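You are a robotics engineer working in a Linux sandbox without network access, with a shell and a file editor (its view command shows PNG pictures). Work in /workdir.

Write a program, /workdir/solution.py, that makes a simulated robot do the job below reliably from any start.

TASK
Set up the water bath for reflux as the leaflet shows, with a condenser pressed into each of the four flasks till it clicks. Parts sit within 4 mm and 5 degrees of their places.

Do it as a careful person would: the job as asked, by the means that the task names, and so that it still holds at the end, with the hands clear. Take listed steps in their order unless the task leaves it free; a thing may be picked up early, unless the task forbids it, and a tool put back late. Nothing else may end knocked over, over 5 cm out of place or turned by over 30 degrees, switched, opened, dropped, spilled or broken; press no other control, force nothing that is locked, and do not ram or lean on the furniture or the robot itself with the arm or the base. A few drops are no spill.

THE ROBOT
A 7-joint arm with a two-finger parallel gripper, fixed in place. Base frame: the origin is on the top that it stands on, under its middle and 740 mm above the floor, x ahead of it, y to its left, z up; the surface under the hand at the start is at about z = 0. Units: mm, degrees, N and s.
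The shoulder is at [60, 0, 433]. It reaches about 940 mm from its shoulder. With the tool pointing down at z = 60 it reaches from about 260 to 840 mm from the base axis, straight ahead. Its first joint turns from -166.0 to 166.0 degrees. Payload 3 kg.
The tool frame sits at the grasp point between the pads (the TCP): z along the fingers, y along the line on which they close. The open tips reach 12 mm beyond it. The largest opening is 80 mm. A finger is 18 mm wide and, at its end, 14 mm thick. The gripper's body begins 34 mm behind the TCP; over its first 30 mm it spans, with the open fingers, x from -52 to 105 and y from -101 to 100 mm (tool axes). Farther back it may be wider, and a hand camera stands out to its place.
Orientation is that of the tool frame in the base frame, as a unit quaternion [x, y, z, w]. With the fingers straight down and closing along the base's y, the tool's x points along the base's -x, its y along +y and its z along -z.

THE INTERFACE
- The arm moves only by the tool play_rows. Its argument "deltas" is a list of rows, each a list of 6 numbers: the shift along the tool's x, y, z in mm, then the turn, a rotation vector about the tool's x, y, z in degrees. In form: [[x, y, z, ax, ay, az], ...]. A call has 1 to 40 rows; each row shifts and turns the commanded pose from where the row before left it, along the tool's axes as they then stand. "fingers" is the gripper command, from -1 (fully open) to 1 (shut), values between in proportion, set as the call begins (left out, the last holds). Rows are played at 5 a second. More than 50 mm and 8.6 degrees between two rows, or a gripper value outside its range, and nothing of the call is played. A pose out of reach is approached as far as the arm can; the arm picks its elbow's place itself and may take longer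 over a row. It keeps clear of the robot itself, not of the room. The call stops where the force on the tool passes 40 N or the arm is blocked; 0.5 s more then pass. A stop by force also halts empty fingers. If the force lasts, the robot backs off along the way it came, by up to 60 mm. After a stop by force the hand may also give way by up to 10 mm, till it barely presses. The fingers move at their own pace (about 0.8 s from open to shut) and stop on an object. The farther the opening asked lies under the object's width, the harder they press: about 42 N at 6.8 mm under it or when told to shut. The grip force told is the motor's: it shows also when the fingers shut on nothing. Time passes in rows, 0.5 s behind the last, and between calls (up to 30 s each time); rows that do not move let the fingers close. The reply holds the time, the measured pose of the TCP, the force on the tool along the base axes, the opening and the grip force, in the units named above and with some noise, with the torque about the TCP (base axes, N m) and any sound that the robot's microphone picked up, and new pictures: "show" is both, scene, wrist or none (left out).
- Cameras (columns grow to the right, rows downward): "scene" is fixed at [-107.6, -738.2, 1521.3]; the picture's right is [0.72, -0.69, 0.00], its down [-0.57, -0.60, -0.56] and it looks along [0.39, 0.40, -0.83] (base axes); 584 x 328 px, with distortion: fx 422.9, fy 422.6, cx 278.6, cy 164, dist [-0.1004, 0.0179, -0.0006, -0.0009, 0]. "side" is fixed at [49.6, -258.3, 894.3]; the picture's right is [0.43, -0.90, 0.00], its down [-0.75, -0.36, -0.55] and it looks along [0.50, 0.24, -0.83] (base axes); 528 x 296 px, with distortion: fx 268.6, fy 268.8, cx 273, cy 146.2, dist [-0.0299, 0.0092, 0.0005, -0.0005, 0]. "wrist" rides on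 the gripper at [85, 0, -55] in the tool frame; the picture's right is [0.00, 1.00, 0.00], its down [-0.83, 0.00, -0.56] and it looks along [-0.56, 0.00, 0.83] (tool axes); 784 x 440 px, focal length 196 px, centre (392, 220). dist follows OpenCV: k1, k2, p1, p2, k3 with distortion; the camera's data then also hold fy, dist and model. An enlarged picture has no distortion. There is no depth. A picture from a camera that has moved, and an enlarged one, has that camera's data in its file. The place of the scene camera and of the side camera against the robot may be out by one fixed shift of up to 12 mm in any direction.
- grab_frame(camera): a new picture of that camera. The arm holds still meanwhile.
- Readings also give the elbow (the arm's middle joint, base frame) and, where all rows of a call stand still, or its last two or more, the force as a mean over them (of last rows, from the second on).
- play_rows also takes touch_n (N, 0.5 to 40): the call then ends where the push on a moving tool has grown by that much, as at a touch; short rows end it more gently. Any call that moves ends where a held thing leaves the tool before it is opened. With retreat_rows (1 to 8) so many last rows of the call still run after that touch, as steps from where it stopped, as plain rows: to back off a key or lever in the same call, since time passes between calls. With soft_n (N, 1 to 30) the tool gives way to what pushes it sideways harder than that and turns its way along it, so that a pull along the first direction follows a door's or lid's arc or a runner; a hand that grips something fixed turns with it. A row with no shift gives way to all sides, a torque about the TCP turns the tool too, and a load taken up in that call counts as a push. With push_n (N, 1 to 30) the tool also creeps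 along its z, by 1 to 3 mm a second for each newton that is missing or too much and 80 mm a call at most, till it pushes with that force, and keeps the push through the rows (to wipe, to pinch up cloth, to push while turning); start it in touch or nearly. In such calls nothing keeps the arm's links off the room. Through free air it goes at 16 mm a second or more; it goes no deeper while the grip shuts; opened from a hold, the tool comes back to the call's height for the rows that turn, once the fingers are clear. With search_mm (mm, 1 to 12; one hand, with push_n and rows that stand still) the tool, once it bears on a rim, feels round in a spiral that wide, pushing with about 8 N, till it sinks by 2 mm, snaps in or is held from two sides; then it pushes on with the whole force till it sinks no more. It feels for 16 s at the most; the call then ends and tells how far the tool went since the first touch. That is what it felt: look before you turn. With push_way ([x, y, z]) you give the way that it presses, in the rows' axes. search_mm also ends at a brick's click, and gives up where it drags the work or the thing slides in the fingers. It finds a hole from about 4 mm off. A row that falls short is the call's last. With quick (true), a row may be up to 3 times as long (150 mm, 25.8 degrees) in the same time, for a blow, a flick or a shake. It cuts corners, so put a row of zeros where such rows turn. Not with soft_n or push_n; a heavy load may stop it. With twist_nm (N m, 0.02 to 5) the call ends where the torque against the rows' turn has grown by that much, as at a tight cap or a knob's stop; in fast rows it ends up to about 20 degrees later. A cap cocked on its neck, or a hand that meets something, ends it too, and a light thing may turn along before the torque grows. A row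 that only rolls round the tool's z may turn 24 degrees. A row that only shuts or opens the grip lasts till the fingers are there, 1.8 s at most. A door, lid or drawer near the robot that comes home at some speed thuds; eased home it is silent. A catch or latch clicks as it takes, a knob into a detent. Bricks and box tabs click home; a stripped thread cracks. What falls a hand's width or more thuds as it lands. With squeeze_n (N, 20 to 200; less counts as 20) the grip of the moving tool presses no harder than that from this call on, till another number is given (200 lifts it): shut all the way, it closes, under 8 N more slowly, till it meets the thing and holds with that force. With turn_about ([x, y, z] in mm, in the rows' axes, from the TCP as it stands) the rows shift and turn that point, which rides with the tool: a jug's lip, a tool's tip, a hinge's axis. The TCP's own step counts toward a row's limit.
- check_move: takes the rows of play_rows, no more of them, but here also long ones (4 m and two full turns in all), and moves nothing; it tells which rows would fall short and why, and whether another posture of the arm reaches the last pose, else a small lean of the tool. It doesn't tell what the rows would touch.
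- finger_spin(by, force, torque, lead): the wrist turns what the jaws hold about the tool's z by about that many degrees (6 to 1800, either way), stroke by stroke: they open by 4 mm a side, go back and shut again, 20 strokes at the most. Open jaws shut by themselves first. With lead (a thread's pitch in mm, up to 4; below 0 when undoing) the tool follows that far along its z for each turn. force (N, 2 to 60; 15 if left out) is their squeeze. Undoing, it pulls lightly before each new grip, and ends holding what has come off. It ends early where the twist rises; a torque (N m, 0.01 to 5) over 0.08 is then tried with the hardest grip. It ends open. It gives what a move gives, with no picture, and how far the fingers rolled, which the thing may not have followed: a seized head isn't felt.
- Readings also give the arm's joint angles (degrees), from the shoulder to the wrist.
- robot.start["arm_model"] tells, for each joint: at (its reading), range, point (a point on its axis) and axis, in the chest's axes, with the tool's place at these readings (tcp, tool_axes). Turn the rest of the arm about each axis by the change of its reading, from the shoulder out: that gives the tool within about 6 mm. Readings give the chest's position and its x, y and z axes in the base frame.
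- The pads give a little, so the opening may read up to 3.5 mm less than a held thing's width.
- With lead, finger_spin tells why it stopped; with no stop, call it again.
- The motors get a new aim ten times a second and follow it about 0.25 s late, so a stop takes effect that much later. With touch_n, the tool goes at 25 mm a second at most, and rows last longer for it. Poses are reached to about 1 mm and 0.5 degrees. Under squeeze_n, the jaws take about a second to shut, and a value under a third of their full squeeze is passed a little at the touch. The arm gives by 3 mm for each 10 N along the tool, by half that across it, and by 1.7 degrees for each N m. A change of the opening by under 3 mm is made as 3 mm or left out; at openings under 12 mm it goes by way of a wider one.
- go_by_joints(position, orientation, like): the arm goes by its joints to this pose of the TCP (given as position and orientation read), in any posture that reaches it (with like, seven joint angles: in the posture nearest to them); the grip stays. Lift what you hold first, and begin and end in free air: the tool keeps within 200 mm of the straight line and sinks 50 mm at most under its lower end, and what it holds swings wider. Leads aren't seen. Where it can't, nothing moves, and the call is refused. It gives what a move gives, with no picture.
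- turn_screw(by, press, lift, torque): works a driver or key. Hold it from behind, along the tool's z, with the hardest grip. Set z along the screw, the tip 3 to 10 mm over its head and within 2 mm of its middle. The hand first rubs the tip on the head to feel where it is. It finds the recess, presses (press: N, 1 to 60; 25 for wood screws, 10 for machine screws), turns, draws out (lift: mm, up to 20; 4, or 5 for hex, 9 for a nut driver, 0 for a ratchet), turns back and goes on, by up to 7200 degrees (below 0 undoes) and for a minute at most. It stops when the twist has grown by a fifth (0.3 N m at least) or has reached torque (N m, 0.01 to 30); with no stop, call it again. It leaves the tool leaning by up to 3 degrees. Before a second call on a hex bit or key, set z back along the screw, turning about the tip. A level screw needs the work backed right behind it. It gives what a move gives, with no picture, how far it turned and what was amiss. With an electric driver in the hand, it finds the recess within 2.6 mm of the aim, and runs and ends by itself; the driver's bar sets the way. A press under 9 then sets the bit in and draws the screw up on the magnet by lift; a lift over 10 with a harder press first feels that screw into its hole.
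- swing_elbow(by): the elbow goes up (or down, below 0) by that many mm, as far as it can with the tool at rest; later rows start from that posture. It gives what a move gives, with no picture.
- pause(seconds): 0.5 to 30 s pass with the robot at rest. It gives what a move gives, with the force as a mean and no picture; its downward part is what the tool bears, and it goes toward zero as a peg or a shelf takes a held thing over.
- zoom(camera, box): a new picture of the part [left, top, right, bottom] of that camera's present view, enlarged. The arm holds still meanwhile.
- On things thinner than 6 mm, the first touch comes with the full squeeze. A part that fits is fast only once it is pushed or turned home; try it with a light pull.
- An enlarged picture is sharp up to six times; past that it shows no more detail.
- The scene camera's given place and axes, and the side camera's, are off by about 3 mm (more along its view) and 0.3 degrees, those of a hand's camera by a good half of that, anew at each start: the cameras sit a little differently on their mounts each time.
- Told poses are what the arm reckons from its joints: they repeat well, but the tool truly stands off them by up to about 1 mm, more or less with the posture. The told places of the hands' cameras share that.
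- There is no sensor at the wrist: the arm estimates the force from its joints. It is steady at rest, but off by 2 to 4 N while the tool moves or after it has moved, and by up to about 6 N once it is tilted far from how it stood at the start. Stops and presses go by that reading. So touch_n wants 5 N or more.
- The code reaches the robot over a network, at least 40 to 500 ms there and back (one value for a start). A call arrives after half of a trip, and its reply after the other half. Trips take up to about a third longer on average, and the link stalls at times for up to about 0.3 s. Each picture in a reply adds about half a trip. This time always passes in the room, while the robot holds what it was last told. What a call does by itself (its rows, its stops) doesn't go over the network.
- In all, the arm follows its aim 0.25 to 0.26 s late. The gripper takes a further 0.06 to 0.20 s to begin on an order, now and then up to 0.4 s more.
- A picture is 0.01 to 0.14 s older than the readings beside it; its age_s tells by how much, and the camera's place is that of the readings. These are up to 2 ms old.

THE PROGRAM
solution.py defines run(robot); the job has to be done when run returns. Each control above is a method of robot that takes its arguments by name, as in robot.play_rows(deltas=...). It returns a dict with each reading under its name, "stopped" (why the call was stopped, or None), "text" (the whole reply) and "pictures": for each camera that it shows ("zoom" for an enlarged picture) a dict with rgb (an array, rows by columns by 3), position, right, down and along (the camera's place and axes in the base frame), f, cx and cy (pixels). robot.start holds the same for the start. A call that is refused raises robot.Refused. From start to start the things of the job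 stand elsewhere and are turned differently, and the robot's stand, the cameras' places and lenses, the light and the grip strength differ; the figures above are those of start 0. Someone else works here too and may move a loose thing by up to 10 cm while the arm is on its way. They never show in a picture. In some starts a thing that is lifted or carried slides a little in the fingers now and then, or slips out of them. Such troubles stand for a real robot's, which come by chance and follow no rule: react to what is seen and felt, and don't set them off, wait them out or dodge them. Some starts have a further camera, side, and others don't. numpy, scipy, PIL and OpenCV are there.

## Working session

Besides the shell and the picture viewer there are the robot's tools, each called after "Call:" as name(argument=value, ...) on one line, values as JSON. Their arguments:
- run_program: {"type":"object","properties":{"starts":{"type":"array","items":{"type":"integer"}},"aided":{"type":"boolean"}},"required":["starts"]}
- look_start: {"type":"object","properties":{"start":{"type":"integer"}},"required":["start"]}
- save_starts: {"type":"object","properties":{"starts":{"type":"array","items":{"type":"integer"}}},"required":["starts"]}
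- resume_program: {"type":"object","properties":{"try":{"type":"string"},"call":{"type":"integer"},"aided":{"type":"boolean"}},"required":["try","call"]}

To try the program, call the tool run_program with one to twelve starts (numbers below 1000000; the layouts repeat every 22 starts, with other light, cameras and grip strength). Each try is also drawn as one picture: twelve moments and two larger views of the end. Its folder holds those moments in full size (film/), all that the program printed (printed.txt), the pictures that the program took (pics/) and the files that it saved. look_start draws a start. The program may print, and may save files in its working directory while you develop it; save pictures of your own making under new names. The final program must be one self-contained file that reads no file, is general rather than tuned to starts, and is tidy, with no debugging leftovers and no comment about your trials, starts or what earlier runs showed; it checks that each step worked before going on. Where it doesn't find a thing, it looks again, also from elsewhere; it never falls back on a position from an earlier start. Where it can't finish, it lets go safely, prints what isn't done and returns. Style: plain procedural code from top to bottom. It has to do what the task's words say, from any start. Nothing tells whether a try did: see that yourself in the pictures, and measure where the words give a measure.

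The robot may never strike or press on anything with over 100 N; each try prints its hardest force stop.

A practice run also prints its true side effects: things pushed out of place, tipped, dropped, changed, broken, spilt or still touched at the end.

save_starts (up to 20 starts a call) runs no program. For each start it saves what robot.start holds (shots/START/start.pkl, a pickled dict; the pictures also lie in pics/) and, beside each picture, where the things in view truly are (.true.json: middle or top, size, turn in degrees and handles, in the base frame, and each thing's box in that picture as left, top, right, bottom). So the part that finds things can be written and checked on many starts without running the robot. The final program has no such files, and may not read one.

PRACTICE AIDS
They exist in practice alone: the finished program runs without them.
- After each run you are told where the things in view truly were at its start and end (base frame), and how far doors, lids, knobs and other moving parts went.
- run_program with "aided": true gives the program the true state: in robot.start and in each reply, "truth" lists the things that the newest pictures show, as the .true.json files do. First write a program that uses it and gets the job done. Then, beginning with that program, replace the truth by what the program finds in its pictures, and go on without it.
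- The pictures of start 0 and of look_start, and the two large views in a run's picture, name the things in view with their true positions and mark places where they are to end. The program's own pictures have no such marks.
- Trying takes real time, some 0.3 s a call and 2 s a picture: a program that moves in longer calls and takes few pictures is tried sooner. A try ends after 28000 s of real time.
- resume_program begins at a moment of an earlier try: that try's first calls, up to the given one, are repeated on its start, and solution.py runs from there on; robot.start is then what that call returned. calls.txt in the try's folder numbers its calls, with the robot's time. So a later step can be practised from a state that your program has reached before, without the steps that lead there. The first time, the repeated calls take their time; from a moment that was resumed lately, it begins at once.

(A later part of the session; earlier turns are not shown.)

Call:
run_program(starts=[160,161,162,163,164,165,166,167,168,170,174,175])

```text
start 160: the program ran to its end; ended at 749 s after 467 calls; force stops 0; side effects: none; picture: runs/056_start160/film.png
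truly, at the start (base frame, mm): flask rack middle [290.0, 184.0, 36.0], turned -4.0 degrees; bath cover middle [270.0, -43.0, 18.0], turned -8.0 degrees; reflux flask middle [667.0, 62.0, 55.0], turned 168.0 degrees; cover ring middle [448.0, -93.0, 12.0], turned -179.0 degrees; reflux flask middle [774.0, 76.0, 55.0], turned -163.0 degrees; cover ring middle [552.0, -84.0, 12.0], turned -166.0 degrees; reflux flask middle [918.0, 123.0, 55.0], turned 156.0 degrees; cover ring middle [681.0, -50.0, 12.0], turned -169.0 degrees; reflux flask middle [937.0, -11.0, 55.0], turned -168.0 degrees; cover ring middle [826.0, -53.0, 12.0], turned 145.0 degrees; bath thermometer middle [787.0, 214.0, 101.0], turned 175.0 degrees; air condenser middle [583.0, 232.0, 124.0], turned 175.0 degrees; air condenser middle [632.0, 228.0, 124.0], turned 175.0 degrees; air condenser middle [682.0, 223.0, 124.0], turned 175.0 degrees; air condenser middle [732.0, 219.0, 124.0], turned 175.0 degrees; condenser holder middle [687.0, 223.0, 31.0], turned -5.0 degrees
truly, at the end (base frame, mm): flask rack middle [511.0, 81.0, 62.0], turned 0.0 degrees; bath cover middle [511.0, 80.0, 117.0], turned 0.0 degrees; reflux flask middle [554.0, 124.0, 85.0], turned -139.0 degrees; cover ring middle [467.0, 125.0, 115.0], turned -149.0 degrees; reflux flask middle [554.0, 36.0, 85.0], turned -165.0 degrees; cover ring middle [555.0, 125.0, 115.0], turned -142.0 degrees; reflux flask middle [467.0, 124.0, 85.0], turned -134.0 degrees; cover ring middle [555.0, 36.0, 115.0], turned -160.0 degrees; reflux flask middle [467.0, 36.0, 85.0], turned -77.0 degrees; cover ring middle [466.0, 37.0, 115.0], turned 155.0 degrees; bath thermometer middle [510.0, 156.0, 148.0], turned 177.0 degrees; air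 condenser middle [554.0, 124.0, 202.0], turned 165.0 degrees; air condenser middle [554.0, 36.0, 202.0], turned 127.0 degrees; air condenser middle [467.0, 123.0, 202.0], turned 172.0 degrees; air condenser middle [467.0, 36.0, 202.0], turned 162.0 degrees

start 161: the program ran to its end; ended at 871 s after 479 calls; force stops 0; side effects: none; picture: runs/056_start161/film.png
truly, at the start (base frame, mm): flask rack middle [239.0, 192.0, 36.0], turned 7.0 degrees; bath cover middle [264.0, -59.0, 18.0], turned 2.0 degrees; reflux flask middle [677.0, 38.0, 55.0], turned 165.0 degrees; cover ring middle [454.0, -94.0, 12.0], turned 172.0 degrees; reflux flask middle [792.0, 16.0, 55.0], turned -179.0 degrees; cover ring middle [559.0, -115.0, 12.0], turned -178.0 degrees; reflux flask middle [922.0, 15.0, 55.0], turned 176.0 degrees; cover ring middle [680.0, -60.0, 12.0], turned 173.0 degrees; reflux flask middle [883.0, -109.0, 55.0], turned 157.0 degrees; cover ring middle [785.0, -83.0, 12.0], turned 179.0 degrees; bath thermometer middle [885.0, 181.0, 101.0], turned -172.0 degrees; air condenser middle [682.0, 153.0, 124.0], turned -172.0 degrees; air condenser middle [732.0, 159.0, 124.0], turned -172.0 degrees; air condenser middle [781.0, 166.0, 124.0], turned -172.0 degrees; air condenser middle [831.0, 173.0, 124.0], turned -172.0 degrees; leaflet middle [588.0, 379.0, 133.0], turned 3.0 degrees
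truly, at the end (base frame, mm): flask rack middle [511.0, 80.0, 62.0], turned 0.0 degrees; bath cover middle [511.0, 80.0, 117.0], turned 0.0 degrees; reflux flask middle [553.0, 123.0, 85.0], turned -169.0 degrees; cover ring middle [555.0, 35.0, 115.0], turned -171.0 degrees; reflux flask middle [554.0, 36.0, 85.0], turned -176.0 degrees; cover ring middle [555.0, 124.0, 115.0], turned -151.0 degrees; reflux flask middle [466.0, 36.0, 85.0], turned -110.0 degrees; cover ring middle [467.0, 36.0, 115.0], turned -175.0 degrees; reflux flask middle [466.0, 123.0, 85.0], turned 32.0 degrees; cover ring middle [467.0, 124.0, 115.0], turned -158.0 degrees; bath thermometer middle [510.0, 155.0, 148.0], turned -108.0 degrees; air condenser middle [553.0, 123.0, 202.0], turned -171.0 degrees; air condenser middle [554.0, 36.0, 202.0], turned -151.0 degrees; air condenser middle [466.0, 123.0, 202.0], turned -167.0 degrees; air condenser middle [466.0, 36.0, 202.0], turned -179.0 degrees

start 162: the program ran to its end; ended at 858 s after 505 calls; force stops 0; side effects: none; picture: runs/056_start162/film.png
truly, at the start (base frame, mm): flask rack middle [248.0, 195.0, 36.0], turned -2.0 degrees; bath cover middle [281.0, -10.0, 18.0], turned 0.0 degrees; reflux flask middle [670.0, 134.0, 55.0], turned 164.0 degrees; cover ring middle [451.0, -87.0, 12.0], turned -170.0 degrees; reflux flask middle [780.0, 106.0, 55.0], turned 166.0 degrees; cover ring middle [560.0, -73.0, 12.0], turned 175.0 degrees; reflux flask middle [903.0, 76.0, 55.0], turned -174.0 degrees; cover ring middle [671.0, -124.0, 12.0], turned -180.0 degrees; reflux flask middle [933.0, -12.0, 55.0], turned 177.0 degrees; cover ring middle [705.0, -18.0, 12.0], turned 180.0 degrees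; bath thermometer middle [816.0, 244.0, 101.0], turned -178.0 degrees; air condenser middle [612.0, 236.0, 124.0], turned -178.0 degrees; air condenser middle [662.0, 238.0, 124.0], turned -178.0 degrees; air condenser middle [711.0, 240.0, 124.0], turned -178.0 degrees; air condenser middle [761.0, 242.0, 124.0], turned -178.0 degrees; leaflet middle [475.0, 403.0, 133.0], turned -1.0 degrees
truly, at the end (base frame, mm): flask rack middle [510.0, 80.0, 62.0], turned 0.0 degrees; bath cover middle [510.0, 80.0, 117.0], turned 0.0 degrees; reflux flask middle [553.0, 124.0, 85.0], turned 165.0 degrees; cover ring middle [554.0, 37.0, 115.0], turned -153.0 degrees; reflux flask middle [553.0, 36.0, 85.0], turned 161.0 degrees; cover ring middle [554.0, 125.0, 115.0], turned -163.0 degrees; reflux flask middle [466.0, 122.0, 85.0], turned -13.0 degrees; cover ring middle [467.0, 37.0, 115.0], turned -159.0 degrees; reflux flask middle [465.0, 36.0, 85.0], turned -93.0 degrees; cover ring middle [465.0, 123.0, 115.0], turned -162.0 degrees; bath thermometer middle [510.0, 156.0, 148.0], turned 177.0 degrees; air condenser middle [553.0, 124.0, 202.0], turned 173.0 degrees; air condenser middle [553.0, 36.0, 202.0], turned 135.0 degrees; air condenser middle [466.0, 122.0, 202.0], turned 179.0 degrees; air condenser middle [465.0, 36.0, 202.0], turned 169.0 degrees

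start 163: the program ran to its end; ended at 749 s after 467 calls; force stops 0; side effects: none; picture: runs/056_start163/film.png
truly, at the start (base frame, mm): flask rack middle [272.0, 174.0, 36.0], turned 3.0 degrees; bath cover middle [246.0, -46.0, 18.0], turned 4.0 degrees; reflux flask middle [671.0, 77.0, 55.0], turned 160.0 degrees; cover ring middle [436.0, -71.0, 12.0], turned -163.0 degrees; reflux flask middle [796.0, 23.0, 55.0], turned 174.0 degrees; cover ring middle [547.0, -123.0, 12.0], turned 180.0 degrees; reflux flask middle [913.0, 35.0, 55.0], turned -166.0 degrees; cover ring middle [663.0, -119.0, 12.0], turned 176.0 degrees; reflux flask middle [931.0, -111.0, 55.0], turned -175.0 degrees; cover ring middle [792.0, -107.0, 12.0], turned 179.0 degrees; bath thermometer middle [916.0, 183.0, 101.0], turned 177.0 degrees; air condenser middle [711.0, 195.0, 124.0], turned 177.0 degrees; air condenser middle [761.0, 192.0, 124.0], turned 177.0 degrees; air condenser middle [811.0, 189.0, 124.0], turned 177.0 degrees; air condenser middle [861.0, 186.0, 124.0], turned 177.0 degrees; leaflet middle [514.0, 411.0, 133.0], turned 1.0 degrees
truly, at the end (base frame, mm): flask rack middle [510.0, 81.0, 62.0], turned 0.0 degrees; bath cover middle [510.0, 81.0, 117.0], turned 0.0 degrees; reflux flask middle [552.0, 124.0, 85.0], turned -163.0 degrees; cover ring middle [466.0, 125.0, 115.0], turned -76.0 degrees; reflux flask middle [552.0, 37.0, 85.0], turned 161.0 degrees; cover ring middle [554.0, 126.0, 115.0], turned -152.0 degrees; reflux flask middle [465.0, 124.0, 85.0], turned -14.0 degrees; cover ring middle [554.0, 36.0, 115.0], turned -169.0 degrees; reflux flask middle [466.0, 36.0, 85.0], turned -78.0 degrees; cover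 ring middle [466.0, 37.0, 115.0], turned -168.0 degrees; bath thermometer middle [511.0, 157.0, 148.0], turned -2.0 degrees; air condenser middle [552.0, 124.0, 202.0], turned 174.0 degrees; air condenser middle [552.0, 37.0, 202.0], turned 135.0 degrees; air condenser middle [465.0, 124.0, 202.0], turned 179.0 degrees; air condenser middle [466.0, 36.0, 202.0], turned -146.0 degrees

start 164: the program ran to its end; ended at 772 s after 484 calls; force stops 0; side effects: none; picture: runs/056_start164/film.png
truly, at the start (base frame, mm): flask rack middle [297.0, 193.0, 36.0], turned 1.0 degrees; bath cover middle [281.0, -20.0, 18.0], turned 1.0 degrees; reflux flask middle [691.0, 8.0, 55.0], turned 167.0 degrees; cover ring middle [463.0, -77.0, 12.0], turned 179.0 degrees; reflux flask middle [787.0, -2.0, 55.0], turned 180.0 degrees; cover ring middle [562.0, -91.0, 12.0], turned 177.0 degrees; reflux flask middle [923.0, 26.0, 55.0], turned 149.0 degrees; cover ring middle [679.0, -96.0, 12.0], turned -174.0 degrees; reflux flask middle [931.0, -91.0, 55.0], turned -177.0 degrees; cover ring middle [804.0, -111.0, 12.0], turned 169.0 degrees; bath thermometer middle [930.0, 214.0, 101.0], turned -163.0 degrees; air condenser middle [735.0, 153.0, 124.0], turned -163.0 degrees; air condenser middle [782.0, 168.0, 124.0], turned -163.0 degrees; air condenser middle [830.0, 182.0, 124.0], turned -163.0 degrees; air condenser middle [878.0, 197.0, 124.0], turned -163.0 degrees; leaflet middle [476.0, 411.0, 133.0], turned -1.0 degrees
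truly, at the end (base frame, mm): flask rack middle [511.0, 80.0, 62.0], turned 0.0 degrees; bath cover middle [509.0, 81.0, 117.0], turned 0.0 degrees; reflux flask middle [553.0, 124.0, 85.0], turned -150.0 degrees; cover ring middle [464.0, 125.0, 115.0], turned -108.0 degrees; reflux flask middle [554.0, 37.0, 85.0], turned 169.0 degrees; cover ring middle [552.0, 125.0, 115.0], turned -162.0 degrees; reflux flask middle [466.0, 124.0, 85.0], turned -130.0 degrees; cover ring middle [553.0, 37.0, 115.0], turned -161.0 degrees; reflux flask middle [466.0, 37.0, 85.0], turned -85.0 degrees; cover ring middle [465.0, 38.0, 115.0], turned -177.0 degrees; bath thermometer middle [509.0, 157.0, 148.0], turned 35.0 degrees; air condenser middle [553.0, 124.0, 202.0], turned -176.0 degrees; air condenser middle [554.0, 37.0, 202.0], turned -142.0 degrees; air condenser middle [466.0, 124.0, 202.0], turned -161.0 degrees; air condenser middle [466.0, 37.0, 202.0], turned -143.0 degrees

start 165: the program ran to its end; ended at 828 s after 470 calls; force stops 0; side effects: none; picture: runs/056_start165/film.png
truly, at the start (base frame, mm): flask rack middle [67.0, -824.0, 36.0], turned 94.0 degrees; bath cover middle [308.0, -787.0, 18.0], turned 92.0 degrees; reflux flask middle [162.0, -391.0, 55.0], turned -119.0 degrees; cover ring middle [320.0, -613.0, 12.0], turned -90.0 degrees; reflux flask middle [159.0, -269.0, 55.0], turned -84.0 degrees; cover ring middle [328.0, -498.0, 12.0], turned -86.0 degrees; reflux flask middle [225.0, -147.0, 55.0], turned -101.0 degrees; cover ring middle [360.0, -381.0, 12.0], turned -107.0 degrees; reflux flask middle [363.0, -181.0, 55.0], turned -92.0 degrees; cover ring middle [347.0, -269.0, 12.0], turned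 -90.0 degrees; bath thermometer middle [58.0, -192.0, 101.0], turned -89.0 degrees; air condenser middle [61.0, -397.0, 124.0], turned -89.0 degrees; air condenser middle [60.0, -347.0, 124.0], turned -89.0 degrees; air condenser middle [60.0, -297.0, 124.0], turned -89.0 degrees; air condenser middle [59.0, -247.0, 124.0], turned -89.0 degrees
truly, at the end (base frame, mm): flask rack middle [170.0, -540.0, 62.0], turned 90.0 degrees; bath cover middle [169.0, -539.0, 117.0], turned 90.0 degrees; reflux flask middle [214.0, -583.0, 85.0], turned -89.0 degrees; cover ring middle [124.0, -496.0, 115.0], turned -82.0 degrees; reflux flask middle [214.0, -496.0, 85.0], turned -61.0 degrees; cover ring middle [124.0, -584.0, 115.0], turned -77.0 degrees; reflux flask middle [126.0, -495.0, 85.0], turned 169.0 degrees; cover ring middle [213.0, -584.0, 115.0], turned -130.0 degrees; reflux flask middle [126.0, -583.0, 85.0], turned -160.0 degrees; cover ring middle [213.0, -495.0, 115.0], turned -119.0 degrees; bath thermometer middle [93.0, -540.0, 148.0], turned -99.0 degrees; air condenser middle [214.0, -583.0, 202.0], turned -75.0 degrees; air condenser middle [126.0, -583.0, 202.0], turned -53.0 degrees; air condenser middle [214.0, -496.0, 202.0], turned -72.0 degrees; air condenser middle [126.0, -495.0, 202.0], turned -126.0 degrees; leaflet middle [-157.0, -453.0, 133.0], turned 85.0 degrees

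start 166: the program ran to its end; ended at 815 s after 482 calls; force stops 0; side effects: none; picture: runs/056_start166/film.png
truly, at the start (base frame, mm): flask rack middle [238.0, 176.0, 36.0], turned -7.0 degrees; bath cover middle [250.0, -42.0, 18.0], turned 0.0 degrees; reflux flask middle [688.0, 17.0, 55.0], turned -168.0 degrees; cover ring middle [446.0, -104.0, 12.0], turned 175.0 degrees; reflux flask middle [793.0, 5.0, 55.0], turned -173.0 degrees; cover ring middle [569.0, -65.0, 12.0], turned 171.0 degrees; reflux flask middle [910.0, 3.0, 55.0], turned -175.0 degrees; cover ring middle [680.0, -104.0, 12.0], turned 177.0 degrees; reflux flask middle [916.0, -91.0, 55.0], turned -179.0 degrees; cover ring middle [782.0, -114.0, 12.0], turned -176.0 degrees; bath thermometer middle [889.0, 116.0, 101.0], turned 169.0 degrees; air condenser middle [687.0, 155.0, 124.0], turned 169.0 degrees; air condenser middle [737.0, 145.0, 124.0], turned 169.0 degrees; air condenser middle [786.0, 136.0, 124.0], turned 169.0 degrees; air condenser middle [835.0, 126.0, 124.0], turned 169.0 degrees; leaflet middle [504.0, 413.0, 133.0], turned 0.0 degrees
truly, at the end (base frame, mm): flask rack middle [509.0, 79.0, 62.0], turned 0.0 degrees; bath cover middle [511.0, 80.0, 117.0], turned 0.0 degrees; reflux flask middle [552.0, 124.0, 85.0], turned -155.0 degrees; cover ring middle [467.0, 124.0, 115.0], turned -153.0 degrees; reflux flask middle [465.0, 36.0, 85.0], turned -157.0 degrees; cover ring middle [554.0, 124.0, 115.0], turned -113.0 degrees; reflux flask middle [553.0, 35.0, 85.0], turned -69.0 degrees; cover ring middle [554.0, 36.0, 115.0], turned -170.0 degrees; reflux flask middle [465.0, 124.0, 85.0], turned -21.0 degrees; cover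 ring middle [467.0, 36.0, 115.0], turned -162.0 degrees; bath thermometer middle [510.0, 156.0, 148.0], turned -108.0 degrees; air condenser middle [552.0, 124.0, 202.0], turned 170.0 degrees; air condenser middle [553.0, 35.0, 202.0], turned 131.0 degrees; air condenser middle [465.0, 124.0, 202.0], turned 175.0 degrees; air condenser middle [465.0, 36.0, 202.0], turned 164.0 degrees

start 167: the program ran to its end; ended at 747 s after 468 calls; force stops 0; side effects: none; picture: runs/056_start167/film.png
truly, at the start (base frame, mm): flask rack middle [51.0, -821.0, 36.0], turned 86.0 degrees; bath cover middle [274.0, -796.0, 18.0], turned 96.0 degrees; reflux flask middle [236.0, -378.0, 55.0], turned -62.0 degrees; cover ring middle [341.0, -611.0, 12.0], turned -97.0 degrees; reflux flask middle [215.0, -262.0, 55.0], turned -101.0 degrees; cover ring middle [345.0, -492.0, 12.0], turned -72.0 degrees; reflux flask middle [220.0, -119.0, 55.0], turned -98.0 degrees; cover ring middle [355.0, -368.0, 12.0], turned -84.0 degrees; reflux flask middle [355.0, -126.0, 55.0], turned -69.0 degrees; cover ring middle [341.0, -242.0, 12.0], turned -81.0 degrees; bath thermometer middle [104.0, -184.0, 101.0], turned -113.0 degrees; air condenser middle [25.0, -373.0, 124.0], turned -113.0 degrees; air condenser middle [44.0, -327.0, 124.0], turned -113.0 degrees; air condenser middle [64.0, -281.0, 124.0], turned -113.0 degrees; air condenser middle [83.0, -235.0, 124.0], turned -113.0 degrees; leaflet middle [-164.0, -526.0, 133.0], turned 91.0 degrees
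truly, at the end (base frame, mm): flask rack middle [170.0, -541.0, 62.0], turned 90.0 degrees; bath cover middle [169.0, -539.0, 117.0], turned 90.0 degrees; reflux flask middle [126.0, -583.0, 85.0], turned -103.0 degrees; cover ring middle [124.0, -494.0, 115.0], turned -69.0 degrees; reflux flask middle [213.0, -495.0, 85.0], turned -84.0 degrees; cover ring middle [212.0, -583.0, 115.0], turned -73.0 degrees; reflux flask middle [126.0, -495.0, 85.0], turned 108.0 degrees; cover ring middle [125.0, -583.0, 115.0], turned -116.0 degrees; reflux flask middle [213.0, -583.0, 85.0], turned -121.0 degrees; cover ring middle [212.0, -496.0, 115.0], turned -114.0 degrees; bath thermometer middle [94.0, -539.0, 148.0], turned -168.0 degrees; air condenser middle [213.0, -583.0, 202.0], turned -93.0 degrees; air condenser middle [126.0, -583.0, 202.0], turned -44.0 degrees; air condenser middle [213.0, -495.0, 202.0], turned -144.0 degrees; air condenser middle [126.0, -495.0, 202.0], turned -159.0 degrees; leaflet middle [-164.0, -526.0, 133.0], turned 91.0 degrees

start 168: the program ran to its end; ended at 742 s after 473 calls; force stops 0; side effects: none; picture: runs/056_start168/film.png
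truly, at the start (base frame, mm): flask rack middle [287.0, 86.0, 36.0], turned -14.0 degrees; bath cover middle [215.0, -160.0, 18.0], turned 2.0 degrees; reflux flask middle [676.0, -77.0, 55.0], turned -158.0 degrees; cover ring middle [407.0, -165.0, 12.0], turned -169.0 degrees; reflux flask middle [778.0, -98.0, 55.0], turned 173.0 degrees; cover ring middle [534.0, -186.0, 12.0], turned 176.0 degrees; reflux flask middle [916.0, -103.0, 55.0], turned 163.0 degrees; cover ring middle [654.0, -213.0, 12.0], turned 180.0 degrees; reflux flask middle [919.0, -210.0, 55.0], turned -173.0 degrees; cover ring middle [796.0, -208.0, 12.0], turned -161.0 degrees; bath thermometer middle [927.0, 66.0, 101.0], turned -171.0 degrees; air condenser middle [725.0, 34.0, 124.0], turned -171.0 degrees; air condenser middle [774.0, 42.0, 124.0], turned -171.0 degrees; air condenser middle [823.0, 49.0, 124.0], turned -171.0 degrees; air condenser middle [873.0, 57.0, 124.0], turned -171.0 degrees; leaflet middle [492.0, 324.0, 133.0], turned -1.0 degrees
truly, at the end (base frame, mm): flask rack middle [509.0, -21.0, 62.0], turned 0.0 degrees; bath cover middle [511.0, -20.0, 117.0], turned 0.0 degrees; reflux flask middle [552.0, -65.0, 85.0], turned -128.0 degrees; cover ring middle [466.0, -64.0, 115.0], turned -123.0 degrees; reflux flask middle [555.0, 23.0, 85.0], turned 169.0 degrees; cover ring middle [554.0, -64.0, 115.0], turned -170.0 degrees; reflux flask middle [466.0, -63.0, 85.0], turned -115.0 degrees; cover ring middle [555.0, 24.0, 115.0], turned -158.0 degrees; reflux flask middle [467.0, 24.0, 85.0], turned 0.0 degrees; cover ring middle [466.0, 25.0, 115.0], turned -147.0 degrees; bath thermometer middle [511.0, 56.0, 148.0], turned 24.0 degrees; air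 condenser middle [552.0, -65.0, 202.0], turned -175.0 degrees; air condenser middle [555.0, 23.0, 202.0], turned 129.0 degrees; air condenser middle [466.0, -63.0, 202.0], turned 176.0 degrees; air condenser middle [467.0, 24.0, 202.0], turned 174.0 degrees; leaflet middle [492.0, 324.0, 133.0], turned -1.0 degrees

start 170: the program ran to its end; ended at 708 s after 460 calls; force stops 0; side effects: none; picture: runs/056_start170/film.png
truly, at the start (base frame, mm): flask rack middle [252.0, 198.0, 36.0], turned 3.0 degrees; bath cover middle [238.0, -28.0, 18.0], turned -4.0 degrees; reflux flask middle [664.0, 55.0, 55.0], turned -179.0 degrees; cover ring middle [414.0, -90.0, 12.0], turned -174.0 degrees; reflux flask middle [792.0, 35.0, 55.0], turned 159.0 degrees; cover ring middle [567.0, -101.0, 12.0], turned 169.0 degrees; reflux flask middle [921.0, 6.0, 55.0], turned 157.0 degrees; cover ring middle [674.0, -102.0, 12.0], turned 171.0 degrees; reflux flask middle [915.0, -95.0, 55.0], turned 166.0 degrees; cover ring middle [788.0, -89.0, 12.0], turned -168.0 degrees; bath thermometer middle [862.0, 154.0, 101.0], turned 170.0 degrees; air condenser middle [660.0, 189.0, 124.0], turned 170.0 degrees; air condenser middle [709.0, 181.0, 124.0], turned 170.0 degrees; air condenser middle [758.0, 172.0, 124.0], turned 170.0 degrees; air condenser middle [808.0, 164.0, 124.0], turned 170.0 degrees; leaflet middle [413.0, 407.0, 133.0], turned -1.0 degrees
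truly, at the end (base frame, mm): flask rack middle [511.0, 79.0, 62.0], turned -1.0 degrees; bath cover middle [510.0, 80.0, 117.0], turned 0.0 degrees; reflux flask middle [554.0, 124.0, 85.0], turned -125.0 degrees; cover ring middle [466.0, 125.0, 115.0], turned -142.0 degrees; reflux flask middle [552.0, 34.0, 85.0], turned 174.0 degrees; cover ring middle [555.0, 124.0, 115.0], turned -166.0 degrees; reflux flask middle [466.0, 37.0, 85.0], turned -114.0 degrees; cover ring middle [553.0, 36.0, 115.0], turned -175.0 degrees; reflux flask middle [466.0, 124.0, 85.0], turned -111.0 degrees; cover ring middle [466.0, 37.0, 115.0], turned -155.0 degrees; bath thermometer middle [511.0, 156.0, 148.0], turned 177.0 degrees; air condenser middle [554.0, 124.0, 202.0], turned 167.0 degrees; air condenser middle [552.0, 34.0, 202.0], turned 143.0 degrees; air condenser middle [466.0, 124.0, 202.0], turned 169.0 degrees; air condenser middle [466.0, 37.0, 202.0], turned 163.0 degrees

start 174: the program ran to its end; ended at 844 s after 465 calls; force stops 0; side effects: none; picture: runs/056_start174/film.png
truly, at the start (base frame, mm): flask rack middle [272.0, -10.0, 36.0], turned 2.0 degrees; bath cover middle [193.0, -234.0, 18.0], turned 4.0 degrees; reflux flask middle [694.0, -172.0, 55.0], turned 151.0 degrees; cover ring middle [383.0, -287.0, 12.0], turned -156.0 degrees; reflux flask middle [791.0, -188.0, 55.0], turned -176.0 degrees; cover ring middle [555.0, -295.0, 12.0], turned -162.0 degrees; reflux flask middle [906.0, -168.0, 55.0], turned 156.0 degrees; cover ring middle [671.0, -278.0, 12.0], turned 172.0 degrees; reflux flask middle [879.0, -293.0, 55.0], turned 163.0 degrees; cover ring middle [776.0, -298.0, 12.0], turned 177.0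 degrees; bath thermometer middle [920.0, -13.0, 101.0], turned -177.0 degrees; air condenser middle [715.0, -23.0, 124.0], turned -177.0 degrees; air condenser middle [765.0, -20.0, 124.0], turned -177.0 degrees; air condenser middle [815.0, -18.0, 124.0], turned -177.0 degrees; air condenser middle [865.0, -15.0, 124.0], turned -177.0 degrees
truly, at the end (base frame, mm): flask rack middle [510.0, -120.0, 62.0], turned 0.0 degrees; bath cover middle [510.0, -122.0, 117.0], turned 0.0 degrees; reflux flask middle [553.0, -163.0, 85.0], turned -167.0 degrees; cover ring middle [555.0, -77.0, 115.0], turned -124.0 degrees; reflux flask middle [554.0, -76.0, 85.0], turned 175.0 degrees; cover ring middle [554.0, -164.0, 115.0], turned -150.0 degrees; reflux flask middle [467.0, -163.0, 85.0], turned -173.0 degrees; cover ring middle [466.0, -165.0, 115.0], turned 175.0 degrees; reflux flask middle [467.0, -78.0, 85.0], turned -127.0 degrees; cover ring middle [467.0, -77.0, 115.0], turned -175.0 degrees; bath thermometer middle [511.0, -45.0, 148.0], turned -46.0 degrees; air condenser middle [553.0, -163.0, 202.0], turned 171.0 degrees; air condenser middle [554.0, -76.0, 202.0], turned 131.0 degrees; air condenser middle [467.0, -163.0, 202.0], turned 162.0 degrees; air condenser middle [467.0, -78.0, 202.0], turned 174.0 degrees; leaflet middle [457.0, 211.0, 133.0], turned 1.0 degrees

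start 175: the program ran to its end; ended at 811 s after 478 calls; force stops 0; side effects: none; picture: runs/056_start175/film.png
truly, at the start (base frame, mm): flask rack middle [246.0, 183.0, 36.0], turned -4.0 degrees; bath cover middle [261.0, -61.0, 18.0], turned -2.0 degrees; reflux flask middle [697.0, 56.0, 55.0], turned 158.0 degrees; cover ring middle [440.0, -99.0, 12.0], turned -180.0 degrees; reflux flask middle [796.0, 82.0, 55.0], turned -173.0 degrees; cover ring middle [554.0, -85.0, 12.0], turned 177.0 degrees; reflux flask middle [914.0, 13.0, 55.0], turned 170.0 degrees; cover ring middle [662.0, -108.0, 12.0], turned 175.0 degrees; reflux flask middle [901.0, -85.0, 55.0], turned 155.0 degrees; cover ring middle [791.0, -105.0, 12.0], turned 167.0 degrees; bath thermometer middle [863.0, 198.0, 101.0], turned 169.0 degrees; air condenser middle [662.0, 238.0, 124.0], turned 169.0 degrees; air condenser middle [711.0, 228.0, 124.0], turned 169.0 degrees; air condenser middle [760.0, 219.0, 124.0], turned 169.0 degrees; air condenser middle [809.0, 209.0, 124.0], turned 169.0 degrees; leaflet middle [466.0, 409.0, 133.0], turned -3.0 degrees
truly, at the end (base frame, mm): flask rack middle [511.0, 80.0, 62.0], turned 0.0 degrees; bath cover middle [511.0, 80.0, 117.0], turned 0.0 degrees; reflux flask middle [553.0, 124.0, 85.0], turned -148.0 degrees; cover ring middle [467.0, 126.0, 115.0], turned -148.0 degrees; reflux flask middle [554.0, 36.0, 85.0], turned -160.0 degrees; cover ring middle [555.0, 125.0, 115.0], turned -159.0 degrees; reflux flask middle [466.0, 36.0, 85.0], turned -60.0 degrees; cover ring middle [556.0, 36.0, 115.0], turned -171.0 degrees; reflux flask middle [467.0, 124.0, 85.0], turned -57.0 degrees; cover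 ring middle [468.0, 36.0, 115.0], turned -179.0 degrees; bath thermometer middle [511.0, 156.0, 148.0], turned 177.0 degrees; air condenser middle [553.0, 124.0, 202.0], turned 161.0 degrees; air condenser middle [554.0, 36.0, 202.0], turned 139.0 degrees; air condenser middle [467.0, 124.0, 202.0], turned 169.0 degrees; air condenser middle [466.0, 36.0, 202.0], turned 158.0 degrees
```

```bash
cd /workdir; for d in runs/056_start*; do echo "$d printed=$(wc -c < $d/printed.txt)"; done; cmp solution.py runs/056_start175/solution.py && cmp solution.py runs/055_start147/solution.py && echo same; ls runs/056_start162/film; python3 - <<'E'
from PIL import Image
im=Image.open('/workdir/runs/056_start162/film/'+sorted(__import__('os').listdir('/workdir/runs/056_start162/film'))[0]); print(im.size)
E
for d in runs/05[56]_start*; do echo "$d $(awk '{print $4}' $d/calls.txt | sort | uniq -c | tr '\n' ' ' | tr -s ' ')"; done
```

```text
runs/056_start160 printed=0
runs/056_start161 printed=0
runs/056_start162 printed=0
runs/056_start163 printed=0
runs/056_start164 printed=0
runs/056_start165 printed=0
runs/056_start166 printed=0
runs/056_start167 printed=0
runs/056_start168 printed=0
runs/056_start170 printed=0
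runs/056_start174 printed=0
runs/056_start175 printed=0
same
00_0s.png
01_25s.png
02_69s.png
03_101s.png
04_150s.png
05_193s.png
06_269s.png
07_341s.png
08_488s.png
09_601s.png
10_785s.png
11_858s.png
(640, 400)
runs/055_start147  16 check_move 39 go_by_joints 1 grab_frame 23 pause 293 play_rows 103 zoom 
runs/055_start149  16 check_move 42 go_by_joints 1 grab_frame 26 pause 281 play_rows 106 zoom 
runs/055_start150  17 check_move 41 go_by_joints 1 grab_frame 24 pause 308 play_rows 110 zoom 
runs/055_start151  15 check_move 37 go_by_joints 1 grab_frame 22 pause 284 play_rows 101 zoom 
runs/055_start152  15 check_move 37 go_by_joints 1 grab_frame 22 pause 288 play_rows 101 zoom 
runs/055_start153  15 check_move 40 go_by_joints 1 grab_frame 25 pause 289 play_rows 106 zoom 
runs/055_start154  17 check_move 51 go_by_joints 1 grab_frame 34 pause 306 play_rows 115 zoom 
runs/055_start155  16 check_move 40 go_by_joints 1 grab_frame 24 pause 293 play_rows 104 zoom 
runs/055_start156  16 check_move 42 go_by_joints 1 grab_frame 26 pause 292 play_rows 106 zoom 
runs/055_start157  16 check_move 40 go_by_joints 2 grab_frame 24 pause 292 play_rows 103 zoom 
runs/055_start158  17 check_move 41 go_by_joints 1 grab_frame 24 pause 298 play_rows 106 zoom 
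runs/055_start159  15 check_move 39 go_by_joints 2 grab_frame 24 pause 286 play_rows 102 zoom 
runs/056_start160  15 check_move 40 go_by_joints 1 grab_frame 25 pause 282 play_rows 104 zoom 
runs/056_start161  16 check_move 39 go_by_joints 1 grab_frame 23 pause 297 play_rows 103 zoom 
runs/056_start162  17 check_move 48 go_by_joints 3 grab_frame 31 pause 296 play_rows 110 zoom 
runs/056_start163  15 check_move 38 go_by_joints 1 grab_frame 23 pause 288 play_rows 102 zoom 
runs/056_start164  16 check_move 40 go_by_joints 1 grab_frame 24 pause 299 play_rows 104 zoom 
runs/056_start165  16 check_move 40 go_by_joints 1 grab_frame 24 pause 285 play_rows 104 zoom 
runs/056_start166  16 check_move 39 go_by_joints 1 grab_frame 23 pause 300 play_rows 103 zoom 
runs/056_start167  16 check_move 41 go_by_joints 1 grab_frame 25 pause 280 play_rows 105 zoom 
runs/056_start168  15 check_move 40 go_by_joints 3 grab_frame 25 pause 288 play_rows 102 zoom 
runs/056_start170  15 check_move 37 go_by_joints 1 grab_frame 22 pause 284 play_rows 101 zoom 
runs/056_start174  15 check_move 37 go_by_joints 1 grab_frame 22 pause 289 play_rows 101 zoom 
runs/056_start175  15 check_move 40 go_by_joints 1 grab_frame 25 pause 291 play_rows 106 zoom 
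```

```bash
cd /workdir && sed -n 1180,1560p solution.py
```

```text
    except job["robot"].Refused as why:
        raise Trouble(f"{control} was refused: {why}")


def heed(job, reply):
    """Takes note of a reply's readings."""
    job["reply"] = reply
    job["tool"] = frame(reply["position"], Rotation.from_quat(reply["orientation"]).as_matrix())
    job["joints"] = np.array(reply["joint angles"], float)
    job["clicks"] += any(word in str(reply.get("heard")) for word in ("snap", "click"))
    return reply


def true_pose(job):
    """The pose that the hand is at, with its yaw counted as the wrist has turned."""
    tool = job["tool"]
    yaw = np.degrees(np.arctan2(-tool[0, 1], tool[1, 1]))
    near = job["pose"][3] if "pose" in job else bearing(tool[:3, 3]) - job["joints"][6]
    return np.r_[tool[:3, 3], near + wrap(yaw - near), np.degrees(np.arctan2(tool[:3, 2] @ heading(yaw), -tool[2, 2]))]


def rows_along(start, poses):
    """The rows that take the tool from the frame `start` through some poses."""
    frames = [start] + list(tool_frame(poses))
    steps = [np.linalg.inv(a) @ b for a, b in zip(frames, frames[1:])]
    return [np.r_[s[:3, 3], Rotation.from_matrix(s[:3, :3]).as_rotvec(degrees=True)].tolist() for s in steps]


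def travel(job, waypoints, speed=200.0, **options):
    """Moves the hand through waypoints. Returns why it was stopped, or None."""
    poses = along([job["pose"]] + list(waypoints), speed / 5, min(7.5, speed / 16))
    for first in range(0, len(poses), 40):
        batch = poses[first:first + 40]
        reply = heed(job, call(job, "play_rows", deltas=rows_along(job["aim"], batch), **options))
        job["pose"], job["aim"] = batch[-1], tool_frame(batch[-1])
        if reply["stopped"] or np.linalg.norm(job["tool"][:3, 3] - batch[-1, :3]) > 12:
            job["pose"], job["aim"] = true_pose(job), job["tool"]
            return reply["stopped"] or "the arm fell short"
    return None


def glide(job, waypoints, speed=200.0, **options):
    """Moves the hand through free air and lets it come to rest."""
    stopped = travel(job, list(waypoints) + [waypoints[-1]], speed, **options)
    if stopped:
        raise Trouble(stopped)


def set_jaws(job, gap):
    """A jolt can halt the fingers, so the order is repeated till it has run through."""
    for _ in range(3):
        if not travel(job, [job["pose"]], fingers=1 - gap / 40):
            return


def in_reach(job, waypoints):
    rows = rows_along(job["aim"], along([job["pose"]] + list(waypoints), 70, 20))
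    return "every row is in reach" in call(job, "check_move", deltas=rows[:40])["text"]


def swing_to(job, pose, joints):
    """Goes from one high pose to another by the joints."""
    tool = tool_frame(pose)
    reply = heed(job, call(job, "go_by_joints", position=tool[:3, 3].tolist(), like=np.asarray(joints).tolist(),
                           orientation=Rotation.from_matrix(tool[:3, :3]).as_quat().tolist()))
    job["pose"], job["aim"] = np.array(pose, float), tool
    if reply["stopped"]:
        job["pose"], job["aim"] = true_pose(job), job["tool"]
        raise Trouble(reply["stopped"])


def snap(job, points=None):
    """A picture from the wrist camera: the whole view, or enlarged as far as shows the points."""
    if points is None:
        raw = call(job, "grab_frame", camera="wrist")["pictures"]["wrist"]
    else:
        lens = job["lens"]
        pixels = project(dict(lens, camera=job["tool"] @ CAMERA_IN_TOOL @ job["mount"]), np.asarray(points, float))[0]
        whole = np.array(lens["hidden"].shape[::-1], float)
        low, high = np.clip(pixels.min(0) - 4, 0, whole), np.clip(pixels.max(0) + 4, 0, whole)
        half = whole / 2 * np.clip(((high - low) / whole).max(), 1 / 6, 0.95)
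        middle = np.clip((low + high) / 2, half, whole - half)
        raw = call(job, "zoom", camera="wrist", box=np.r_[middle - half, middle + half].tolist())["pictures"]["zoom"]
    picture = develop(raw, job["white"], job["mount"], job["bloom"])
    hide_hand(picture, job["reply"]["finger_gap"])
    return picture


def patch(point, half):
    return box_corners(-half, half, -half, half, 0, 0) + point


def view(job, target, slant, yaw=None, height=HIGH):
    """Takes the camera to where it sees a point `slant` degrees from the vertical, looking
    towards `yaw` if that is given and can be done."""
    choices = np.meshgrid(yaws_at(target, 15), [0, -12, -24, 12], slant + np.array([0, 10, 20, -12]))
    yaws, tilts, slants = (choice.ravel() for choice in choices)
    poses = np.c_[np.zeros((len(yaws), 2)), np.full(len(yaws), height), yaws, tilts]
    eyes = (tool_frame(poses) @ CAMERA_IN_TOOL)[:, :3, 3]
    back = (eyes[:, 2] - target[2]) * np.tan(np.radians(slants))
    poses[:, :2] = (target - back[:, None] * heading(yaws) - eyes)[:, :2]
    joints, there = postures(poses)
    cost = strain(joints) + np.abs(tilts) * 0.2 + np.abs(slants - slant) * 0.5
    cost += np.maximum(np.abs(slants - tilts - 22) - 14, 0)
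    cost += np.abs(joints - job["joints"]).max(1) * 0.04 if yaw is None else np.abs(wrap(yaws - yaw)) * 0.5
    there &= hand_clearance(poses, 80, solids_of([])) > 20
    for i in np.flatnonzero(there)[np.argsort(cost[there])][:4]:
        try:
            swing_to(job, poses[i], joints[i])
            return heed(job, call(job, "pause", seconds=0.5))
        except Trouble:
            continue
    raise Trouble("no place to look from is in reach")


# ---------------------------------------------------------------- knowing where things are

LOOSE = {"holder": 1, "rack": 1, "cover": 1, "flask": 4, "ring": 4}       # what stands on the bench
# Points of the bench to look at, in the bath's frame.
BENCH = [(-260, 0, 0), (290, -40, 0), (0, -190, 0), (260, -200, 0), (260, 120, 0),
         (-240, -170, 0), (-240, 130, 0), (430, -60, 0), (-400, 0, 0)]


def new_thing(kind, place, **more):
    """A thing on the bench. It later gets its `home` in the bath and its `hold` in the tool's frame."""
    return {"kind": kind, "place": place, "done": False, "failures": 0, **more}


def things_of(job, kind, done=None):
    return [thing for thing in job["things"] if thing["kind"] == kind and done in (None, thing["done"])]


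def forget(job, thing):
    job["things"] = [other for other in job["things"] if other is not thing]


def apart(a, b):
    """The level distance between two frames."""
    return np.linalg.norm(a[:2, 3] - b[:2, 3])


def behind_others(job, picture, part):
    """The picture, with all other things as what may hide a part."""
    others = [thing for thing in job["things"] if thing["kind"] != "leaflet" and thing is not part]
    return dict(picture, solids=solids_of(others))


def find_bath(job):
    """Finds the bath, and from it how the wrist camera sits on its mount."""
    ahead = bearing(job["pose"])
    for side in (0, 45, -45, 90, -90, 135, -135):
        middle = SHOULDER * [1, 1, 0] + 520 * heading(ahead + side)
        try:
            view(job, middle, 15, ahead + side, 480)
            found = detect(snap(job), "bath", middle, 400)
            if found:
                return study_bath(job, found[0][1])
        except Trouble:
            continue
    raise Trouble("the bath was not found")


def study_bath(job, bath):
    """Measures the bath from all four sides. Its frame has the blue label at -y."""
    top = bath[:3, 3] + [0, 0, RIM]
    pictures = []
    for side in (0, 90, 180, 270):
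        view(job, top, 30, yaw_of(bath) + side)
        pictures.append(snap(job, patch(top, 130)))
        if side in (0, 180):
            high = job["pose"]
            glide(job, [np.r_[top[:2], 270, high[3], -10]])
            pictures.append(snap(job, patch(top, 130)))
            glide(job, [high])
    fits = [calibrate(pictures, bath @ level_frame(0, 0, 0, yaw)) for yaw in (0, 90)]
    mount, bloom, bath, agree = max(fits, key=lambda found: found[3])
    blue = label_side(pictures, bath)
    if agree < 0.55 or abs(blue) < 0.02:
        raise Trouble("this is not the bath")
    job["mount"], job["bloom"] = mount, bloom
    job["bath"] = bath @ level_frame(0, 0, 0, 180 * (blue < 0))
    job["things"] += [new_thing(kind, job["bath"], done=True) for kind in ("bath", "leaflet")]


def in_bath(job, place):
    return apart(place, job["bath"]) < 125


def follow_holder(job, holder):
    """Puts what stands in the holder at its slots."""
    if not things_of(job, "condenser"):
        job["things"] += [new_thing(kind, holder["place"], slot=level_frame(x, 0, foot)) for kind, x, foot in SLOTS]
    for thing in job["things"]:
        if "slot" in thing and not in_bath(job, thing["place"]):
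            thing["place"] = holder["place"] @ thing["slot"]


def is_vacant(job, kind, place):
    """Whether a part could stand at a place on the bench."""
    footprint = carry_points(place, part_points(kind) * [0.8, 0.8, 0] + [0, 0, 3])
    solids = solids_of([thing for thing in job["things"] if thing["kind"] != "leaflet"], stand=False)
    return clearance(footprint[None], solids)[0] > 0 and not in_bath(job, place)


def take_stock(job, picture, centre, half):
    """Brings the list of things that wait on the bench up to date with a picture."""
    for thing in list(job["things"]):
        if thing["kind"] in LOOSE and not thing["done"] and np.abs(thing["place"][:2, 3] - centre[:2]).max() < half:
            place, score, shown = refine(behind_others(job, picture, thing), thing["kind"], thing["place"], 5)
            if shown > 0.6 and score > 0.85 * SEARCH[thing["kind"]][4]:
                thing["place"] = place
            elif shown > 0.8:
                forget(job, thing)
    for kind, count in LOOSE.items():
        for score, place in detect(picture, kind, centre, half) if len(things_of(job, kind, True)) < count else ():
            if (len(things_of(job, kind)) < count or score > 0.8) and is_vacant(job, kind, place):
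                job["things"].append(new_thing(kind, place))
    for holder in things_of(job, "holder")[-1:]:
        follow_holder(job, holder)


def look_at(job, point, slant=24):
    """Looks at the bench round a point and takes stock there."""
    view(job, point, slant)
    take_stock(job, snap(job, patch(point, 220)), point, 240)


def look_round(job, slant=24):
    """Looks at the bench on all sides of the bath till every part is accounted for."""
    for point in carry_points(job["bath"], BENCH):
        if all(len(things_of(job, kind)) >= count for kind, count in LOOSE.items()):
            return
        try:
            look_at(job, point, slant)
        except Trouble:
            continue


def find_dropped(job, kind):
    """Searches for a plate that has come to rest on the bath, against it or on something else."""
    round_bath = carry_points(job["bath"], [(0, 0, 0), (-170, 0, 0), (170, 0, 0), (0, -170, 0), (0, 170, 0)])
    for slant in (0, 24):
        for point in [*round_bath, *job["spots"][-1:]]:
            try:
                view(job, point + [0, 0, 60], slant)
            except Trouble:
                continue
            picture = behind_others(job, snap(job, patch(point + [0, 0, 60], 260)), None)
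            floors = [floor for floor in resting_floors(job["bath"]) if apart(floor, frame(point)) < 200]
            place, score, shown = detect_dropped(picture, kind, floors + [frame(point + [0, 0, 10])])
            if score > 0.58 and shown > 0.8:
                job["things"].append(new_thing(kind, place))
                return
    raise Trouble("none was found")

# ---------------------------------------------------------------- moving one part

# For each kind: the height of its foot in the bath, the height over that at which it enters its
# seat, how far the hand sways it there, and how far from its height and from upright it may end.
SEATING = {"rack": dict(foot=FLOOR, entry=78, sway=1.5, rise=3, lean=1.5),
           "flask": dict(foot=30, entry=8, sway=0, rise=2.5, lean=3.5),
           "cover": dict(foot=99, entry=5, sway=1.5, rise=1.5, lean=1),
           "ring": dict(foot=103.5, entry=4.5, sway=0, rise=2, lean=3.5),
           "thermometer": dict(foot=57, entry=52, sway=0, rise=18, lean=4.5),
           "condenser": dict(foot=114, entry=26, sway=0, rise=6, lean=3.5)}


def close_up(job, part):
    """An enlarged picture of a part."""
    return behind_others(job, snap(job, carry_points(part["place"], part_points(part["kind"]))), part)


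def approach(job, part, choices):
    """Brings the open hand over a part by the first plan that the arm can follow, and looks at the
    part from there. Returns the plan."""
    kind = part["kind"]
    for plan in choices:
        try:
            swing_to(job, plan["down"][0], plan["joints"])
        except Trouble:
            continue
        if in_reach(job, plan["down"][1:] + [plan["start"]] + plan["across"]):
            break
    else:
        raise OutOfReach("it is out of reach")
    glide(job, plan["down"][1:] or plan["down"], fingers=1 - HOLD[kind]["gap"] / 40)
    if "slot" in part and not in_bath(job, part["place"]):
        place, score, _ = fit(close_up(job, part), kind, part["place"], [2, 2, 1, 0, 0, 0], 3)
        place = moved_to(part["place"], place[:, 3])
    else:
        place, score, _ = locate(close_up(job, part), kind, part["place"])
    if score < 0.4 or apart(place, part["place"]) > 7:
        raise Missing("it is not where it was")
    if kind not in ROUND:
        plan["grip"] = plan["grip"] + [wrap(yaw_of(place) - yaw_of(part["place"])), 0, 0, 0]
    part["place"] = place
    return plan


def is_held(job, part):
    return -5 < job["reply"]["finger_gap"] - HOLD[part["kind"]]["width"] < 4


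def take(job, part, plan):
    """Grips a part, which squares and centres it between the jaws. Returns its way across."""
    pose = grip_poses(part["place"], [plan["grip"]])[0]
    glide(job, [raised(pose, STANDOFF), raised(pose, 35)], 100)
    pose[:3] += job["aim"][:3, 3] - job["tool"][:3, 3]
    if travel(job, [pose, pose], 25, touch_n=8) and job["pose"][2] > pose[2] + 3:
        raise Trouble("the hand has met something")
    hold = np.linalg.inv(job["tool"]) @ part["place"]
    hold = nudge(np.r_[0, 0, 0, np.degrees(np.cross(hold[:3, 2], hold[:3, 2] * [1, 0, 1]))]) @ hold
    part["hold"] = level_frame(0, -(hold @ [0, 0, plan["grip"][2], 1])[1], 0) @ hold
    set_jaws(job, 0)
    if not is_held(job, part):
        raise Trouble("the jaws have not closed on it")
    shift = np.r_[pose[:2] - plan["start"][:2], 0, pose[3] - plan["start"][3], 0]
    return [step + shift for step in plan["across"][:-2]] + plan["across"][-2:]


def look_in_hand(job, part):
    """Measures how a part sits in the hand. A fallen flask shows too little of itself for that."""
    part["place"] = job["tool"] @ part["hold"]
    if part["kind"] in FALLEN:
        return
    jaws = level_frame(*(job["tool"] @ [0, 0, PAD, 1])[:3], job["pose"][3])
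    place, score, _ = locate_held(close_up(job, part), part["kind"], part["place"], jaws)
    if score > 0.45:
        part["place"], part["hold"] = place, np.linalg.inv(job["tool"]) @ place


def sight(job, thing):
    """Where a part that is already in the bath appears to be from here."""
    slack = [1.5, 1.5, 0, 0, 0, 0 if thing["kind"] in ROUND else 0.5]
    place, score, shown = fit(close_up(job, thing), thing["kind"], thing["place"], slack, 4)
    return place if score > 0.6 and shown > 0.2 else thing["place"]


def moved_to(place, xy):
    return frame([*xy[:2], place[2, 3]], place[:3, :3])


def gates_of(job, part):
    """The goal of the part in the hand, and what it has to pass on its way down: each gate is
    a frame and the height over it at which the part enters."""
    kind, home = part["kind"], part["home"]
    goal, entry = home, SEATING[kind]["entry"]
    if kind in ROUND:
        base = things_of(job, "rack" if kind == "flask" else "cover", True)[0]
        goal = (sight(job, base) if kind in ("flask", "ring") else base["place"]) @ np.linalg.inv(base["home"]) @ home
    if kind in ("flask", "condenser"):
        goal = moved_to(home, (goal[:, 3] + home[:, 3]) / 2)
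    gates = [] if kind == "condenser" else [(goal, entry)]
    if kind in ("ring", "condenser"):
        flask = min(things_of(job, "flask", True), key=lambda flask: apart(flask["home"], home))
        gates.insert(0, (moved_to(home, sight(job, flask)[:, 3]), MOUTH - home[2, 3]))
    return goal, gates


def pose_for(job, part, goal):
    """The pose at which the part in the hand stands at a goal."""
    now, pose = job["tool"] @ part["hold"], job["pose"].copy()
    pose[4] += np.degrees(np.arcsin((now[:3, 2] - goal[:3, 2]) @ heading(pose[3])))
    if part["kind"] not in ROUND:
        pose[3] += wrap(yaw_of(goal) - yaw_of(now), 180)
    pose[:3] += goal[:3, 3] - (tool_frame(pose) @ np.linalg.inv(job["aim"]) @ now)[:3, 3]
    return pose


def lower(job, part, gates, sway, touch=True):
    """Lowers the part in the hand through its gates, circling by `sway` mm at each, and on till it
    touches if that is asked. Returns how far over the last gate's frame it has stopped."""
    pose = pose_for(job, part, gates[0][0])
    glide(job, [at_height(pose, job["pose"][2]), raised(pose, gates[0][1] + 10)], 60)
    for goal, entry in gates:
        pose = pose_for(job, part, goal)
        stopped = travel(job, [raised(pose, entry + 3)], 20, touch_n=6)
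        if not stopped and sway:
            heights = np.arange(entry + 3, entry - 6, -0.25)
            spiral = [raised(pose, z) + np.r_[sway * heading(45.0 * i), 0, 0] for i, z in enumerate(heights)]
            stopped = travel(job, spiral + [raised(pose, entry - 6)])
```

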